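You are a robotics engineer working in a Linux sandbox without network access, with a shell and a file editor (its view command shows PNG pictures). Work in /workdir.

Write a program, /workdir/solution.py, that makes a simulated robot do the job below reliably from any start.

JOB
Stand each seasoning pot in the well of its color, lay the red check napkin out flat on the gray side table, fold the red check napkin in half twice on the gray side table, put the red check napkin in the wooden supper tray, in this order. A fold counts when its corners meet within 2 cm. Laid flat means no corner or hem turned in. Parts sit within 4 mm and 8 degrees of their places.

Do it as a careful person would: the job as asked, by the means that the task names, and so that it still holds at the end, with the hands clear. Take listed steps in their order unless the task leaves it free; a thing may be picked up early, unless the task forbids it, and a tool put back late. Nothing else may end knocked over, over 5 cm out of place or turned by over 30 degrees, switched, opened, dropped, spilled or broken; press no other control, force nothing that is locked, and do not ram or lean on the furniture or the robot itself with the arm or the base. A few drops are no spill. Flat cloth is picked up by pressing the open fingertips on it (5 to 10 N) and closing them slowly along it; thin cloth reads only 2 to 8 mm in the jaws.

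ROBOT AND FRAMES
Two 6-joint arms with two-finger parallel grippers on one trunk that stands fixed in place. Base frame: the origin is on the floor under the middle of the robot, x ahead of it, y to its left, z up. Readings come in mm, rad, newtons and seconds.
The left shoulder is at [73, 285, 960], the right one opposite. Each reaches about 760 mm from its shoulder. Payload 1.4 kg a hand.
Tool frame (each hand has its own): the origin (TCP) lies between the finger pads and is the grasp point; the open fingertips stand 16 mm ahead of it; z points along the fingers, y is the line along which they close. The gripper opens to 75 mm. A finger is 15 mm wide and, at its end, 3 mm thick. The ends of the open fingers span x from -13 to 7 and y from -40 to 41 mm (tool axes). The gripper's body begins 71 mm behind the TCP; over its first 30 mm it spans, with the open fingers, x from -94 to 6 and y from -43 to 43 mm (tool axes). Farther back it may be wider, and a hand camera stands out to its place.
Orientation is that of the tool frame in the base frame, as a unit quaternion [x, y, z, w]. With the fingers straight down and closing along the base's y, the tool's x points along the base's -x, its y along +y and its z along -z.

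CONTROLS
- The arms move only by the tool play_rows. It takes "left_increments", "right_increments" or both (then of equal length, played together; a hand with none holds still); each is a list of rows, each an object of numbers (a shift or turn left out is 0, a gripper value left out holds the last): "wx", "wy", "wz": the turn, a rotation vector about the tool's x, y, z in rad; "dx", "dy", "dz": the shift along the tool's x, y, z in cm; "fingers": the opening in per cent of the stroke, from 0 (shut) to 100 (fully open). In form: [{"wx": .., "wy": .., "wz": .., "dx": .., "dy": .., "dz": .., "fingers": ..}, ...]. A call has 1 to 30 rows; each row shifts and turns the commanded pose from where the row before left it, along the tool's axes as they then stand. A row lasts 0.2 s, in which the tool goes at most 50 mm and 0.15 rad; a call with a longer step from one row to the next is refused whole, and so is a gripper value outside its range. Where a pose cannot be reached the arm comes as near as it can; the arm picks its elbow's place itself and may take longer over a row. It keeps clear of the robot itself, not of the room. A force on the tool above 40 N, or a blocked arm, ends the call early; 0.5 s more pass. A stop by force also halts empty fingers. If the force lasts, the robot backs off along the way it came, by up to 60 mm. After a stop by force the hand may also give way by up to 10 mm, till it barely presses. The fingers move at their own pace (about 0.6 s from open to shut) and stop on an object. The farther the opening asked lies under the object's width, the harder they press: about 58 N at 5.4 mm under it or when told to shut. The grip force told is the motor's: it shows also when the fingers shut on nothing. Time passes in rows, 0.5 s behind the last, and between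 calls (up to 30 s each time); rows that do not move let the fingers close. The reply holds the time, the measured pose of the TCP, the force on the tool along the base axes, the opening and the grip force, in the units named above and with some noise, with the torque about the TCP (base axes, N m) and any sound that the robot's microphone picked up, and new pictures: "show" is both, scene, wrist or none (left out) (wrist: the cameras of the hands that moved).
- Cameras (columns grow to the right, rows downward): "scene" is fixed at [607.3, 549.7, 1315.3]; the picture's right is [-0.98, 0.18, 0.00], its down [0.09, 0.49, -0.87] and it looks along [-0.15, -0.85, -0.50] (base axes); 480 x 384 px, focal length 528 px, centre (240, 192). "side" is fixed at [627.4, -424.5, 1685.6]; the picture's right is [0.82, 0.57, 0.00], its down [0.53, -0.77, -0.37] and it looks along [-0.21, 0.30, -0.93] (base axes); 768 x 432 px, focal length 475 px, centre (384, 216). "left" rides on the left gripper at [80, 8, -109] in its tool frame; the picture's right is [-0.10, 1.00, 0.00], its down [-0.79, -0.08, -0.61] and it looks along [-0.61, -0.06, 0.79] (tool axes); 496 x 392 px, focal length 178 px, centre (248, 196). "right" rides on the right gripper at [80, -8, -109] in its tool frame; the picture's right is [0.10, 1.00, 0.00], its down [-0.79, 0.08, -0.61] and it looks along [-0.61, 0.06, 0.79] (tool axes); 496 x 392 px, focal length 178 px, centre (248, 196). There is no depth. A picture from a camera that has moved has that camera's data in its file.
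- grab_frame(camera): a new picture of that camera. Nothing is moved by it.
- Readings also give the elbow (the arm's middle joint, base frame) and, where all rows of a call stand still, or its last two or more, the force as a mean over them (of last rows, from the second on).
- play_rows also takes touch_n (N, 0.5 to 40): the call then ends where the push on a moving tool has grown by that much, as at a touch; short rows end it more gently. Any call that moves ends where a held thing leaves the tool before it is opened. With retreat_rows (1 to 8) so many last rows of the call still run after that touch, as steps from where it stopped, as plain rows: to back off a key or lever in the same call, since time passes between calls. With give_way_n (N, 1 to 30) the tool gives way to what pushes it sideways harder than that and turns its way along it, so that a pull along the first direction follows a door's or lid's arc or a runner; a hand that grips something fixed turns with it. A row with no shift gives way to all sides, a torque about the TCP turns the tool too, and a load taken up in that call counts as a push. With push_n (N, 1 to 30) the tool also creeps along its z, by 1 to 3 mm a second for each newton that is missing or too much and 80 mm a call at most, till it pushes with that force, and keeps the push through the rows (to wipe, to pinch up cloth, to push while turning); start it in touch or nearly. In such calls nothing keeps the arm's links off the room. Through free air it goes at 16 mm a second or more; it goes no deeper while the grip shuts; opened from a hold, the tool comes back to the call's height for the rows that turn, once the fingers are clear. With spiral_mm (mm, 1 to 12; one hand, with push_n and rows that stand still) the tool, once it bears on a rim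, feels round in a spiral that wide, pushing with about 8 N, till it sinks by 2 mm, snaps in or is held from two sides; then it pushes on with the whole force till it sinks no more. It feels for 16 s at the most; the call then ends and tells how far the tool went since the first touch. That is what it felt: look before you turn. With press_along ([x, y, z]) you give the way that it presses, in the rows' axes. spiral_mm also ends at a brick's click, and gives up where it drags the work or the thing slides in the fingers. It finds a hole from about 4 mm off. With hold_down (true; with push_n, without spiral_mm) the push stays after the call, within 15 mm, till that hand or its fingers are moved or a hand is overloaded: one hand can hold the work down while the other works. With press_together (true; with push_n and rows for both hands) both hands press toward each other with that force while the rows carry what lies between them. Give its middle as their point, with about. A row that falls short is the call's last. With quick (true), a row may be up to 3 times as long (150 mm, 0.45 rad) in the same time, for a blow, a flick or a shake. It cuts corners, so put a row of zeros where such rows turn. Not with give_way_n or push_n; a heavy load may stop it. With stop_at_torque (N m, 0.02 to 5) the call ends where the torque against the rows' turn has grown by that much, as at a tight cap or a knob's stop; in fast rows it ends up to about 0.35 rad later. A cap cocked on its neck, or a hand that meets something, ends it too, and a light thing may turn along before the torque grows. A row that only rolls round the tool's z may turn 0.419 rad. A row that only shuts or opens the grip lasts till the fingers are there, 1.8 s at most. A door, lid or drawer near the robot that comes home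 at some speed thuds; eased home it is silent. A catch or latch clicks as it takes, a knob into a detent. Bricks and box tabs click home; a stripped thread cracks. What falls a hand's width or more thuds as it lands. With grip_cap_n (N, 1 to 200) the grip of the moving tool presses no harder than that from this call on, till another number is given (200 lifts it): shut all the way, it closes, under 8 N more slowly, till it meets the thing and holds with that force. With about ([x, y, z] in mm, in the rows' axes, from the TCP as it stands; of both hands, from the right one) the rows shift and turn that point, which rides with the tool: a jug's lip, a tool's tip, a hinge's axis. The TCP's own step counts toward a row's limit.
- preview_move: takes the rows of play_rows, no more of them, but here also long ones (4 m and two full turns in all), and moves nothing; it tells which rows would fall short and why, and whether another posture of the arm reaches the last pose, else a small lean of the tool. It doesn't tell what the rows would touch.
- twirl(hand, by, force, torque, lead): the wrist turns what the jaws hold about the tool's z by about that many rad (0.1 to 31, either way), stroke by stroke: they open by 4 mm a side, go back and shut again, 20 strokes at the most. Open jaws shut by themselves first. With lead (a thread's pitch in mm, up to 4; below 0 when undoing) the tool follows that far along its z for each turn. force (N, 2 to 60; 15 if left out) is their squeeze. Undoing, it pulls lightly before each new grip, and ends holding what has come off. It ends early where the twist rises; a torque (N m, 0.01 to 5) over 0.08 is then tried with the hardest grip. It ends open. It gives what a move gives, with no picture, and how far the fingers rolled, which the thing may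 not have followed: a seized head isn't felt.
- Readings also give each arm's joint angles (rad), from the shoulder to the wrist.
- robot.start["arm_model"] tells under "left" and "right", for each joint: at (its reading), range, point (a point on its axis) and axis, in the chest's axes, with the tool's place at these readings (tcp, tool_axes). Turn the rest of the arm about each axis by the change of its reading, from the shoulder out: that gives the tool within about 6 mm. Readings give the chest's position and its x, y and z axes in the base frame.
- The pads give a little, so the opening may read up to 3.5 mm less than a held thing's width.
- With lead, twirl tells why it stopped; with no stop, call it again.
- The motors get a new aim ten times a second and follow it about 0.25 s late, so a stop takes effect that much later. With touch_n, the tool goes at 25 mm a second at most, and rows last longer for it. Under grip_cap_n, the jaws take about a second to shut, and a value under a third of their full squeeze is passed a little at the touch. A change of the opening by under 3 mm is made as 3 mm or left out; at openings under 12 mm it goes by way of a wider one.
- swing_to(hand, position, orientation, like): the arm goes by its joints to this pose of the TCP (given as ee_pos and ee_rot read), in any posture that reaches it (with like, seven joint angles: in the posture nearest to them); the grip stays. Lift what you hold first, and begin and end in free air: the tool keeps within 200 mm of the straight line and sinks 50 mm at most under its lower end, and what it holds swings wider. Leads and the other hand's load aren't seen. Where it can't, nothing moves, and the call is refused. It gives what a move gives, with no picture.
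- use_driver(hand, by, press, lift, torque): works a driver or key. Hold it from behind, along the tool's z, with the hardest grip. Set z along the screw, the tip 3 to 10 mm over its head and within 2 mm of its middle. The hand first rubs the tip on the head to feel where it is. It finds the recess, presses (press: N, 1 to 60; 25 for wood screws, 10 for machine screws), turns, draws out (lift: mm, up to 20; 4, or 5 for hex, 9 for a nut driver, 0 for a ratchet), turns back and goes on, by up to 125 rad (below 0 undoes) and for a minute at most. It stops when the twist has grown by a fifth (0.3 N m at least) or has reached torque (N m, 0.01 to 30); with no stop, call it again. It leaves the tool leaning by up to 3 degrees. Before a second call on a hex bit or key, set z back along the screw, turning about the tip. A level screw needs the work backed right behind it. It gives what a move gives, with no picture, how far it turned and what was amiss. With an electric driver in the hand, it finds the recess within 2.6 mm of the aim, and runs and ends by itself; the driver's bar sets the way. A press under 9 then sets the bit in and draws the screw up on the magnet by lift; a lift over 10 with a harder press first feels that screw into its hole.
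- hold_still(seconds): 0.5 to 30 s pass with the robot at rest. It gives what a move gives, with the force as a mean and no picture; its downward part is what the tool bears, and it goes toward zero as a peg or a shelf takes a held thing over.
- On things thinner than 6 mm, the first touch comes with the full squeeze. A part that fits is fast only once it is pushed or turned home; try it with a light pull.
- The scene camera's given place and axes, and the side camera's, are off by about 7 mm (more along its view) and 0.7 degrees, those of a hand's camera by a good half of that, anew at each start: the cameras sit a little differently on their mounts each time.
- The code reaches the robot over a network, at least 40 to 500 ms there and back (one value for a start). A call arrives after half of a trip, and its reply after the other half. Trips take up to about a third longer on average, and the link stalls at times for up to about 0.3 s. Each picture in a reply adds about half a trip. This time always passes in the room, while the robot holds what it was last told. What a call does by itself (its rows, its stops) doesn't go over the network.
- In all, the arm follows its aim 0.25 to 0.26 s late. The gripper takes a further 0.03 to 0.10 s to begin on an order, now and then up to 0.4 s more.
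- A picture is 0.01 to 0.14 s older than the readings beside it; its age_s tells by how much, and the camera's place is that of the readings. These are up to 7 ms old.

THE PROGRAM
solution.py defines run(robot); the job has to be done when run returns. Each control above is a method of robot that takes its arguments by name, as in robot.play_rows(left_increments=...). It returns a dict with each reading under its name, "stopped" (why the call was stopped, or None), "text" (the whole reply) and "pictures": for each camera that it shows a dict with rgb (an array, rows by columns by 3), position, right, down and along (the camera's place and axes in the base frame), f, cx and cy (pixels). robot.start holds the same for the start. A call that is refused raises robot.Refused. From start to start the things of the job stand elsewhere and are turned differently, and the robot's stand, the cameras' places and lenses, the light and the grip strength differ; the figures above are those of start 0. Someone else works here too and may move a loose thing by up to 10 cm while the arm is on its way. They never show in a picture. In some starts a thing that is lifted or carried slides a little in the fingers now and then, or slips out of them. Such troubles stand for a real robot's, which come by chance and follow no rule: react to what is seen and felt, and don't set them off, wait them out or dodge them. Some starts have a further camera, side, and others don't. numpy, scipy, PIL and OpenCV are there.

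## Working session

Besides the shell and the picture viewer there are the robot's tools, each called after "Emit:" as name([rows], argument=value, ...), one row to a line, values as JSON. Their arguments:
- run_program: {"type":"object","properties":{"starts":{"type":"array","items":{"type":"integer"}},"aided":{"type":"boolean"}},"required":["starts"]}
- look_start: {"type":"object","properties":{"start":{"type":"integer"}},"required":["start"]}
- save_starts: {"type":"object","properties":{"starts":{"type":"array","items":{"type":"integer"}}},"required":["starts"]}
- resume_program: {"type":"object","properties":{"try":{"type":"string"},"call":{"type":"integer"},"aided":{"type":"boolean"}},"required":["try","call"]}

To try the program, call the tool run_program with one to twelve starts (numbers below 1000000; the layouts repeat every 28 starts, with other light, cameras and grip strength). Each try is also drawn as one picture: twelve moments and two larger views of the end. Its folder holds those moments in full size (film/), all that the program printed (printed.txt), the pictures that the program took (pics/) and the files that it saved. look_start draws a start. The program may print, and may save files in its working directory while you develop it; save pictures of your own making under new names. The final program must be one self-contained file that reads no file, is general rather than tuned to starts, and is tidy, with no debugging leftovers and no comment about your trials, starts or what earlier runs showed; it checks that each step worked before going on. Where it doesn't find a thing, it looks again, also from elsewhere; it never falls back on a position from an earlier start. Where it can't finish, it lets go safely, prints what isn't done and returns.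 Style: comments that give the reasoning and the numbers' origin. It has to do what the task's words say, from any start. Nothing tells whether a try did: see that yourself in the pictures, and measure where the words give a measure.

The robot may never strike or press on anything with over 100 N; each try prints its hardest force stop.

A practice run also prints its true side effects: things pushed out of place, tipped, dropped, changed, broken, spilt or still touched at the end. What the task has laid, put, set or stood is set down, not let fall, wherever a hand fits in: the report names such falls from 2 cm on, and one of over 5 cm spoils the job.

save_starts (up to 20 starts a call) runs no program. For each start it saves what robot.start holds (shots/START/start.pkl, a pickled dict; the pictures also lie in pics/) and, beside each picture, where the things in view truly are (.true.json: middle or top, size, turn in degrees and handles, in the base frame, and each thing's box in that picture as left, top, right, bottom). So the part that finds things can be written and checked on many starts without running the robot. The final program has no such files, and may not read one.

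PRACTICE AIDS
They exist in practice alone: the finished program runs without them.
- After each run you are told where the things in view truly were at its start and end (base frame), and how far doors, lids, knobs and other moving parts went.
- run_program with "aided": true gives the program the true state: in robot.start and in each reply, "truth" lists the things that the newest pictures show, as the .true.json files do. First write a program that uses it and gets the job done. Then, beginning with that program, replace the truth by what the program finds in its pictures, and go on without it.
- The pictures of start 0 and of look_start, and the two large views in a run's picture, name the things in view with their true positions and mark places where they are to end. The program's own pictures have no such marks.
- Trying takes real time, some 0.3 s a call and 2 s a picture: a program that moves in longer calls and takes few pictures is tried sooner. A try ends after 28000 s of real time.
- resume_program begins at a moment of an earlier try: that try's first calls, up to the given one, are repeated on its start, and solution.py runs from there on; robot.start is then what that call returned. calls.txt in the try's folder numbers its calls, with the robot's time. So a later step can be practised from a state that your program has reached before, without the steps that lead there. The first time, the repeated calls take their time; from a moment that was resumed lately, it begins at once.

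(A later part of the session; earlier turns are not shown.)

```bash
cd /workdir; sed -n '/^def to_tray/,$p' dev/src_backup_115/80_fold.py; for s in 113 120; do echo == $s; sed -n '/^STATE flat/,$p' runs/118_start$s/log.txt | sed -E 's/ +/ /g; s/view [0-9]+//; s/ t [0-9.]+ real [0-9]+//' | cut -c1-200 | tail -62; done
```

```text
def to_tray(rig, sight, bite=35.0):
    """Take the folded napkin by the middle of its last crease, and draw it over the rim into the tray.
    It stays low, so that its layers keep their hold on each other."""
    hand, patch, opening = "right", sight.patches[0], bite + 10
    middle, ahead = patch.frame(0)
    out, centre = unit(at(ahead @ patch.around(middle, 3)[1], 0)), at(sight.points.mean(0), CLOTH_Z + 1)
    start = centre + (sight.reach(centre, out) - bite + opening / 2) * out
    (x, y, _), first = within(rig.cal.tray, start), bearing(out) - np.degrees(rig.cal.tray[2])
    # Each step has x, y, height, the way that the crease faces and the fingers' tilt.
    steps = [(x + 15, y, 12, first, 12), ((x + BAY[0]) / 2 + 15, y - 35, 12, -35, 25), (BAY[0], max(y - 100, 200), 15, -70, 25)]
    steps += [(BAY[0], y, z, -90, tilt) for y, z, tilt in ((165, 22, 25), (130, 34, 25), (70, 34, 25), (0, 26, 25), (-50, 18, 18), (-66, 12, 18))]
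    stations = [Station({hand: place(rig.cal.tray, [x, y, CLOTH_Z + z])},
                        rot_z(np.radians(heading) + rig.cal.tray[2]) @ rot_y(np.radians(tilt)) @ rot_z(np.pi / 2), 5)
                for x, y, z, heading, tilt in steps]
    plan = plan_way(rig, [Station({hand: start}, rot_z(np.radians(bearing(out) + 90)), 100, {hand: 50 * UP})] + stations, opening)
    LOG('OP tray', x, y, first, plan and (round(plan[0]), [ANGLES(p[hand][1]) for p in plan[1]]))
    if not plan:
        return False
    R = plan[1][0][hand][1]
    rig.travel(hand, tip_pose(start + 70 * UP, R), opening=opening)
    touch(rig, hand, start, R, opening, 6)
    work_fingers(rig, [hand], 0, 8, 6)
    LOG('   w', rig.opening(hand))
    if holds_cloth(rig, hand):
        follow(rig, plan[1][1:], step=12)
    let_go(rig, [hand], 24)
    return True
== 113
STATE flat 286.00174824640493 [357]
OP slide [-225. 301.1 743. ] -0.90804716538005
 plans [18, 17, 16]
 slide [([-158.0, 429.0], (-90, 12)), ([-157.0, 178.0], (90, 12))] {'left': np.float64(7.0371177515376075), 'right': np.float64(5.149408275210362)}
 lag [array([-0.2, 0.5, 4.5]), array([-1.1, -1.4, 0.4])]
NAP op9  [[26, 215, 741], [23, 500, 741], [-269, 492, 740], [-266, 208, 739]] 0.97 747.0 sides [292, 285, 292, 284] call 0
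STATE flat 284.0176050881353 [358]
OP fold [[-269.0, 473.0], [-270.0, 230.0]] 10.0 (14, (-28, 0), [(-90, 28), (90, 34)])
 close left [ 0.3 -8.3] 0.03
 close right [-1.5 -1.5] 0.04
 low w 69.9 69.9 tips [-234.1 473. 1.7] [-236.6 229.2 2.3] [[28, 215, 1], [24, 500, 1], [-268, 491, 0], [-264, 207, -2]]
 shut w 1.5 1.5 tips [-244.9 472.9 8.7] [-248.1 230.4 9.8] [[28, 215, 1], [24, 499, 1], [-253, 488, 29], [-252, 213, 26]]
 apex w 1.5 1.5 tips [-231.1 473. 141. ] [-230.2 229.8 142. ] [[-71, 215, 1], [-79, 494, 1], [-231, 487, 161], [-225, 216, 163]]
 far left [-74. 470.3 743. ] 0.025616941660634652
 far right [-75.5 234.3 743. ] 0.017295829854283233
 over w 1.5 1.5 tips [-112.2 473.9 28.1] [-113.8 230.2 29.9] [[-72, 215, 1], [-79, 494, 1], [-104, 485, 49], [-103, 214, 47]]
 errors {'left': array([-1.6, 0. , 0.8]), 'right': array([-1.5, 0.5, -1. ])} [(-89, 20), (86, 23)]
 down w 1.5 1.5 tips [-110.4 473.9 10.8] [-110.8 231.5 10.1] [[-71, 215, 1], [-78, 495, 1], [-101, 484, 33], [-99, 217, 29]]
NAP op10  [[-73, 215, 741], [-79, 495, 741], [-84, 490, 744], [-84, 209, 741]] 0.5 755.0 sides [13, 280, 8, 281] call 0
STATE across 12.529964086141668 [185]
OP turn 91
 plans [11, 10]
 slide [([-182.0, 466.0], (-58, 12)), ([-115.0, 248.0], (-57, 16))] {'left': np.float64(6.521780855101838), 'right': np.float64(3.458436958061043)}
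 TEXT ["left hand out of reach, approached as far as the arm can: row 30 (row 30: the arm would meet the robot's body; short by 7.0 mm and 0.052 rad)"]
 lag [array([ 0.1, -0.2, 2.8]), array([-1.6, -1. , -4.6])]
 TEXT ['left hand out of reach, approached as far as the arm can: row 4 (row 4: the arm would meet the other arm; short by 13.0 mm and 0.0 rad)']
NAP op11  [[31, 414, 741], [-255, 421, 741], [-253, 413, 743], [35, 404, 741]] 0.5 754.0 sides [11, 286, 8, 288] call 0
STATE strip 10.770329614269007 [186]
OP slide [-255.7 359. 743. ] -1.729566054221905
 plans [71, 46, 54]
 slide [([-188.0, 408.0], (-82, 25)), ([-191.0, 304.0], (-59, 30))] {'left': np.float64(7.5166991020514615), 'right': np.float64(1.3433098145475242)}
 lag [array([-0.6, 1. , 4.7]), array([ 0.7, 0.4, -2.9])]
NAP op12  [[9, 405, 741], [-275, 398, 735], [-275, 390, 741], [14, 395, 741]] 0.51 755.0 sides [11, 284, 10, 289] call 0
STATE strip 11.180339887498949 [184]
OP fold [[-278.0, 385.0], [-275.0, 283.0]] 5.0 (46, (-28, 0), [(-90, 39), (90, 51)])
 close left [ 4.4 -8.2] 0.08
 close right [-0.2 6.6] 0.27
 low w 69.9 69.9 tips [-238.1 384. 3. ] [-239.4 282.5 2.2] [[10, 405, 1], [-272, 396, -6], [-275, 390, 3], [15, 395, 1]]
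 shut w 1.9 1.9 tips [-253.1 383.9 7.7] [-251.8 287.9 12.5] [[6, 401, 1], [-263, 384, 28], [-264, 384, 32], [10, 391, 1]]
 apex w 1.5 1.9 tips [-232.4 383.7 142.2] [-230.3 288.3 141.5] [[-90, 414, 1], [-234, 381, 165], [-233, 380, 168], [-85, 405, 1]]
 far left [-83.5 394.2 743. ] 0.032011279360752314
 far right [-73.7 299.7 743. ] 0.011961867707074924
 over w 1.9 1.9 tips [-131.5 395.9 28.9] [-119.6 299.8 29.5] [[-89, 414, 1], [-118, 396, 51], [-116, 396, 53], [-85, 405, 1]]
 errors {'left': array([ 0.1, -1.2, 0. ]), 'right': array([-1.9, -0.5, -0.7])} [(-79, 44), (96, 46)]
 down w 1.9 1.9 tips [-126.8 392.1 11.8] [-120.8 301.7 11.8] [[-89, 414, 1], [-118, 394, 36], [-117, 394, 38], [-84, 404, 2]]
NAP op13  [[-90, 414, 741], [-101, 410, 747], [-85, 401, 746], [-85, 404, 742]] 0.26 770.0 sides [11, 13, 18, 5] call 0
STATE square 18.384776310850235 [64, 6]
OP tray -147.3317258929505 283.81399559483765 -85.3810747089337 (12, [(4, 12), (4, 17), (44, 28), (44, 37), (19, 32), (-1, 28), (-1, 28), (-1, 28), (-1, 28), (-4, 12), (-4, 12)])
 pressed right [-146. 283.3] (4, 12) [-1.3 1.1 0.6] tilts [0.3 0.3 0.1] [0.18, 0.08, 0.03]
 w 2.3
NAP tray  [[82, 78, 747], [89, 40, 752], [100, 28, 749], [91, 46, 749]] 0.28 779.0 sides [33, 39, 17, 20] call 0
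== 120
 pinched [ 1. 0.2 -4.6] w 2.2 t 1049.4
 pressed right [ 8.1 253.1] (-1, 29) [2.1 1.6 0.2] tilts [0.5 0.2] [0.11, 0.03, 0.03]
 pinched [0.7 5.5 1.5] w 1.9 t 1066.5
 taut 189 181 2.2 1.9
NAP taut  [[-82, 210, 1041], [-127, 177, 822], [-137, 457, 807], [-82, 396, 1009]] 0.16 1057.0 sides [189, 226, 281, 218] call 0
NAP low  [[64, 217, 751], [-201, 157, 741], [-236, 448, 746], [53, 438, 747]] 0.85 770.0 sides [221, 272, 293, 289] call 0
NAP op10  [[64, 155, 744], [-214, 156, 741], [-220, 445, 746], [67, 441, 745]] 0.95 750.0 sides [286, 278, 289, 287] call 0
STATE flat 278.0179850297459 [361]
OP slide [-221.2 308.5 743. ] -3.3312298328334786
 plans [17, 17, 17]
 slide [([-158.0, 433.0], (-89, 12)), ([-154.0, 183.0], (91, 12))] {'left': np.float64(7.0858780981204745), 'right': np.float64(6.614969115698614)}
 lag [array([ 0.8, -0.4, 2.6]), array([-1. , -1.4, 2.1])]
NAP op11  [[31, 223, 744], [-256, 199, 741], [-278, 486, 735], [9, 504, 745]] 0.96 749.0 sides [282, 288, 288, 288] call 0
STATE flat 281.8616681991363 [361]
OP slide [-269.9 348.8 743. ] 1.7343561896988642
 plans [17, 17, 17]
 slide [([-214.0, 482.0], (-86, 12)), ([-196.0, 228.0], (94, 12))] {'left': np.float64(7.302651377765528), 'right': np.float64(6.286845125920422)}
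 lag [array([0.2, 0.1, 2.8]), array([-1.3, -0.9, 1.4])]
NAP op12  [[28, 220, 744], [-260, 201, 739], [-277, 487, 736], [9, 504, 745]] 0.97 749.0 sides [285, 289, 287, 287] call 0
STATE flat 284.6366104351301 [361]
OP fold [[-280.0, 472.0], [-265.0, 228.0]] 10.0 (17, (-28, 0), [(-90, 30), (90, 30)])
 close left [ 1. -8.5] 0.08
 close right [-0.3 0.7] 0.03
 low w 69.9 69.9 tips [-243.2 471.5 2.5] [-230. 228.3 2.8] [[26, 217, 4], [-260, 201, -5], [-276, 487, -6], [10, 504, 5]]
 shut w 1.9 1.9 tips [-255.2 470.5 9.9] [-244.7 230.2 5.9] [[23, 214, 4], [-256, 220, 32], [-263, 487, 27], [10, 503, 5]]
 apex w 1.9 1.9 tips [-231.1 470.3 141. ] [-230.5 230.1 141.6] [[-81, 209, 4], [-229, 224, 170], [-230, 484, 161], [-81, 490, 5]]
 far left [-86.7 472.3 743. ] 0.046811151450340725
 far right [-84.1 233.2 743. ] 0.0077759456107273734
 over w 1.9 1.9 tips [-125.9 472.6 32. ] [-122.9 234.3 29.4] [[-81, 209, 4], [-113, 223, 53], [-123, 487, 54], [-81, 490, 5]]
 errors {'left': array([-0.7, 0.2, -3.1]), 'right': array([-1.2, -1.7, -0.4])} [(-88, 6), (84, 27)]
 down w 1.9 1.9 tips [-121.9 474.2 10.2] [-119.5 232.9 9.4] [[-81, 208, 4], [-108, 223, 35], [-118, 485, 34], [-82, 490, 5]]
NAP op13  [[-84, 207, 742], [-79, 211, 749], [-89, 499, 742], [-82, 491, 743]] 0.5 762.0 sides [284, 9, 288, 11] call 0
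STATE across 10.677078252031311 [171]
OP turn 93
 plans [9, 9]
 slide [([-182.0, 472.0], (-57, 12)), ([-108.0, 246.0], (-55, 30))] {'left': np.float64(5.7530269207497895), 'right': np.float64(4.879995147396926)}
 lag [array([-1.1, 1.4, 0.1]), array([-1.4, -1.9, -4.1])]
NAP op14  [[43, 404, 744], [37, 410, 749], [-248, 408, 741], [-239, 415, 743]] 0.49 762.0 sides [282, 10, 285, 12] call 0
STATE strip 11.575836902790225 [163, 4]
OP slide [-250.4 346. 743. ] 0.05284825084935467
 plans [57, 45, 46]
 slide [([-184.0, 397.0], (-80, 25)), ([-184.0, 293.0], (-58, 30))] {'left': np.float64(7.026817051176636), 'right': np.float64(4.8881765165263005)}
 lag [array([-1.2, 2.8, 2.3]), array([0.1, 0.1, 0.3])]
NAP op15  [[30, 394, 743], [24, 401, 749], [-269, 403, 741], [-259, 410, 743]] 0.49 762.0 sides [289, 11, 293, 12] call 0
STATE strip 12.36931687685298 [167]
OP fold [[-272.0, 392.0], [-271.0, 290.0]] 5.0 (39, (-28, 0), [(-90, 39), (90, 51)])
 close left [ 1.7 -9.7] 0.06
 close right [-0.4 4.2] 0.15
 low w 69.6 69.9 tips [-234.7 391.1 2.5] [-236.6 289.5 2.2] [[32, 394, 3], [26, 401, 9], [-266, 403, 1], [-258, 409, 4]]
 shut w 1.9 2.2 tips [-247.2 390.9 9.4] [-248.2 291.3 11.2] [[32, 394, 3], [26, 401, 9], [-253, 398, 28], [-248, 405, 18]]
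 apex w 1.9 2.2 tips [-232.2 390.4 139.1] [-230.6 293.3 140. ] [[-66, 403, 3], [-74, 410, 9], [-230, 391, 161], [-231, 400, 151]]
 far left [-75. 386.4 743. ] 0.030961760907250606
 far right [-65.5 292.8 743. ] 0.0970758064096794
 over w 1.9 2.2 tips [-121.9 387.6 28.1] [-112.3 291.9 29.5] [[-66, 403, 3], [-74, 410, 9], [-112, 399, 47], [-117, 403, 37]]
 errors {'left': array([-0.9, 0.8, 0.7]), 'right': array([-1.2, -0.8, -0.5])} [(-79, 44), (80, 38)]
 down w 1.9 2.2 tips [-118.7 389.3 9.4] [-109.7 291.8 11. ] [[-67, 403, 3], [-74, 410, 10], [-109, 400, 30], [-114, 404, 20]]
NAP op16  [[-68, 403, 742], [-74, 411, 749], [-88, 402, 747], [-100, 407, 749]] 0.27 762.0 sides [33, 12, 17, 13] call 0
STATE square 33.0 [72]
OP tray -141.7710328122664 284.6647312747391 -86.36221055708343 (18, [(3, 12), (3, 17), (45, 28), (38, 28), (13, 28), (0, 32), (0, 32), (0, 37), (-7, 28), (-7, 27), (-7, 27)])
 pressed right [-141.4 284.7] (4, 12) [ 0.5 0.2 -0.3] tilts [0.1] [0.12, 0.06, 0.03]
 w 2.2
NAP tray  [[114, 55, 747], [112, 57, 753], [104, 40, 757], [94, 16, 753]] 0.26 772.0 sides [44, 7, 19, 26] call 0
```

```bash
cd /workdir; sed -n '/^OP slide/,$p' runs/118_start115/log.txt | sed -E 's/ +/ /g; s/view [0-9]+//; s/ t [0-9.]+ real [0-9]+//' | cut -c1-220 | head -28; grep -h STOP runs/118_start*/log.txt | cut -c1-130
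```

```text
OP slide [-254.9 331.3 743. ] -2.648983886407253
 plans [18, 17, 16]
 slide [([-183.0, 455.0], (-92, 12)), ([-193.0, 206.0], (88, 12))] {'left': np.float64(6.101447622626438), 'right': np.float64(4.788833450269408)}
 lag [array([ 2.5, -1.4, 3.3]), array([-1.1, -1.2, 0.5])]
NAP op10  [[19, 209, 741], [-259, 203, 751], [-271, 495, 734], [22, 496, 741]] 0.97 751.0 sides [287, 278, 293, 293] call 0
STATE flat 278.24449680092505 [361]
OP fold [[-275.0, 477.0], [-266.0, 225.0]] 10.0 (18, (-28, 0), [(-90, 28), (90, 34)])
 close left [ 1.3 -4.3] 0.03
 close right [-0.4 1.2] 0.03
 low w 70.0 69.7 tips [-238. 476.3 3. ] [-231.5 225.5 1.6] [[21, 209, 1], [-266, 204, -6], [-270, 494, -6], [23, 496, 1]]
 shut w 1.7 3.4 tips [-250.1 476.5 9.1] [-257.6 221.6 2.6] [[21, 209, 1], [-260, 203, 14], [-259, 489, 29], [22, 496, 1]]
 STOP ['left', 'right'] stopped in row 2 (right hand): the force on the tool passed its limit at 40 N (the reading 1149.5
TROUBLE stopped in row 2 (right hand): the force on the tool passed its limit at 40 N (the readings are from after the stop); the commanded pose is now the measured one
NAP op12  [[-41, 162, 741], [-145, 233, 753], [-198, 278, 741], [-39, 452, 741]] 0.44 771.0 sides [290, 126, 71, 236] call 0
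STATE open 0.44 [46, 43, 30]
 options [(346, 5, np.True_), (346, 5, np.True_), (336, 4, np.True_), (290, 176, np.False_), (290, 4, np.True_), (285, 175, np.False_)] best 342.64686125706163 whim 0
OP wide 5 346 313 [[-43.0, 228.0], [-41.0, 402.0]]
 close right [-0.7 1.7] 0.03
 close left [-6. -2.] 0.03
 pressed left [-46.8 399.7] (-1, 12) [ 0. 0. -5.6] tilts [0.1] [0.19, 0.12, 0.01]
 pinched [ 0.2 -0.2 -3.1] w 2.0 t 1220.6
 pressed right [-43.4 229.9] (-1, 12) [0.5 0.3 2.3] tilts [-0.] [0.16, 0.02, 0.05]
 pinched [1.4 1.6 5.9] w 2.4 t 1237.2
 taut 266 259 2.0 2.4
NAP taut  [[-118, 247, 951], [-163, 158, 1036], [-145, 325, 854], [-113, 456, 1005]] 0.25 1066.0 sides [216, 131, 248, 202] call 0
NAP low  [[-62, 237, 741], [28, 141, 751], [-188, 307, 741], [50, 462, 741]] 0.53 780.0 sides [251, 132, 273, 284] call 0
NAP op13  [[-62, 189, 746], [-3, 116, 743], [-142, 330, 741], [91, 399, 741]] 0.51 786.0 sides [260, 94, 255, 243] call 0
STATE open 0.51 [109, 47, 4]
   STOP ['right'] stopped in row 3 (right hand): the force on the tool passed its limit at 40 N (the reading 804.2
   STOP ['left', 'right'] stopped in row 4 (right hand): the held thing left the tool; the commanded pose is now the 1274.0
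   STOP ['left'] stopped in row 3 (left hand): the force on the tool passed its limit at 40 N (the readings 712.2
   STOP ['left'] stopped in row 2 (left hand): the force on the tool passed its limit at 40 N (the readings 713.1
   STOP ['left'] stopped in row 2 (left hand): the force on the tool passed its limit at 40 N (the readings 714.4
   STOP ['left', 'right'] stopped in row 2 (right hand): the force on the tool passed its limit at 40 N (the reading 1149.5
   STOP ['right'] stopped in row 3 (right hand): the held thing left the tool; the commanded pose is now the 848.6
   STOP ['right'] stopped in row 1 (right hand): the held thing left the tool; the commanded pose is now the 849.9
   STOP ['left', 'right'] stopped in row 1 (right hand): the held thing left the tool; the commanded pose is now the 224.7
   STOP ['left'] stopped in row 2 (right hand): the held thing left the tool; the commanded pose is now the 1067.5
   STOP ['left', 'right'] stopped in row 21 (left hand): the held thing left the tool; the commanded pose is now the 1256.2
   STOP ['right'] stopped in row 6 (right hand): the held thing left the tool; the commanded pose is now the 145.5
   STOP ['right'] stopped in row 1 (right hand): the held thing left the tool; the commanded pose is now the 289.2
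```

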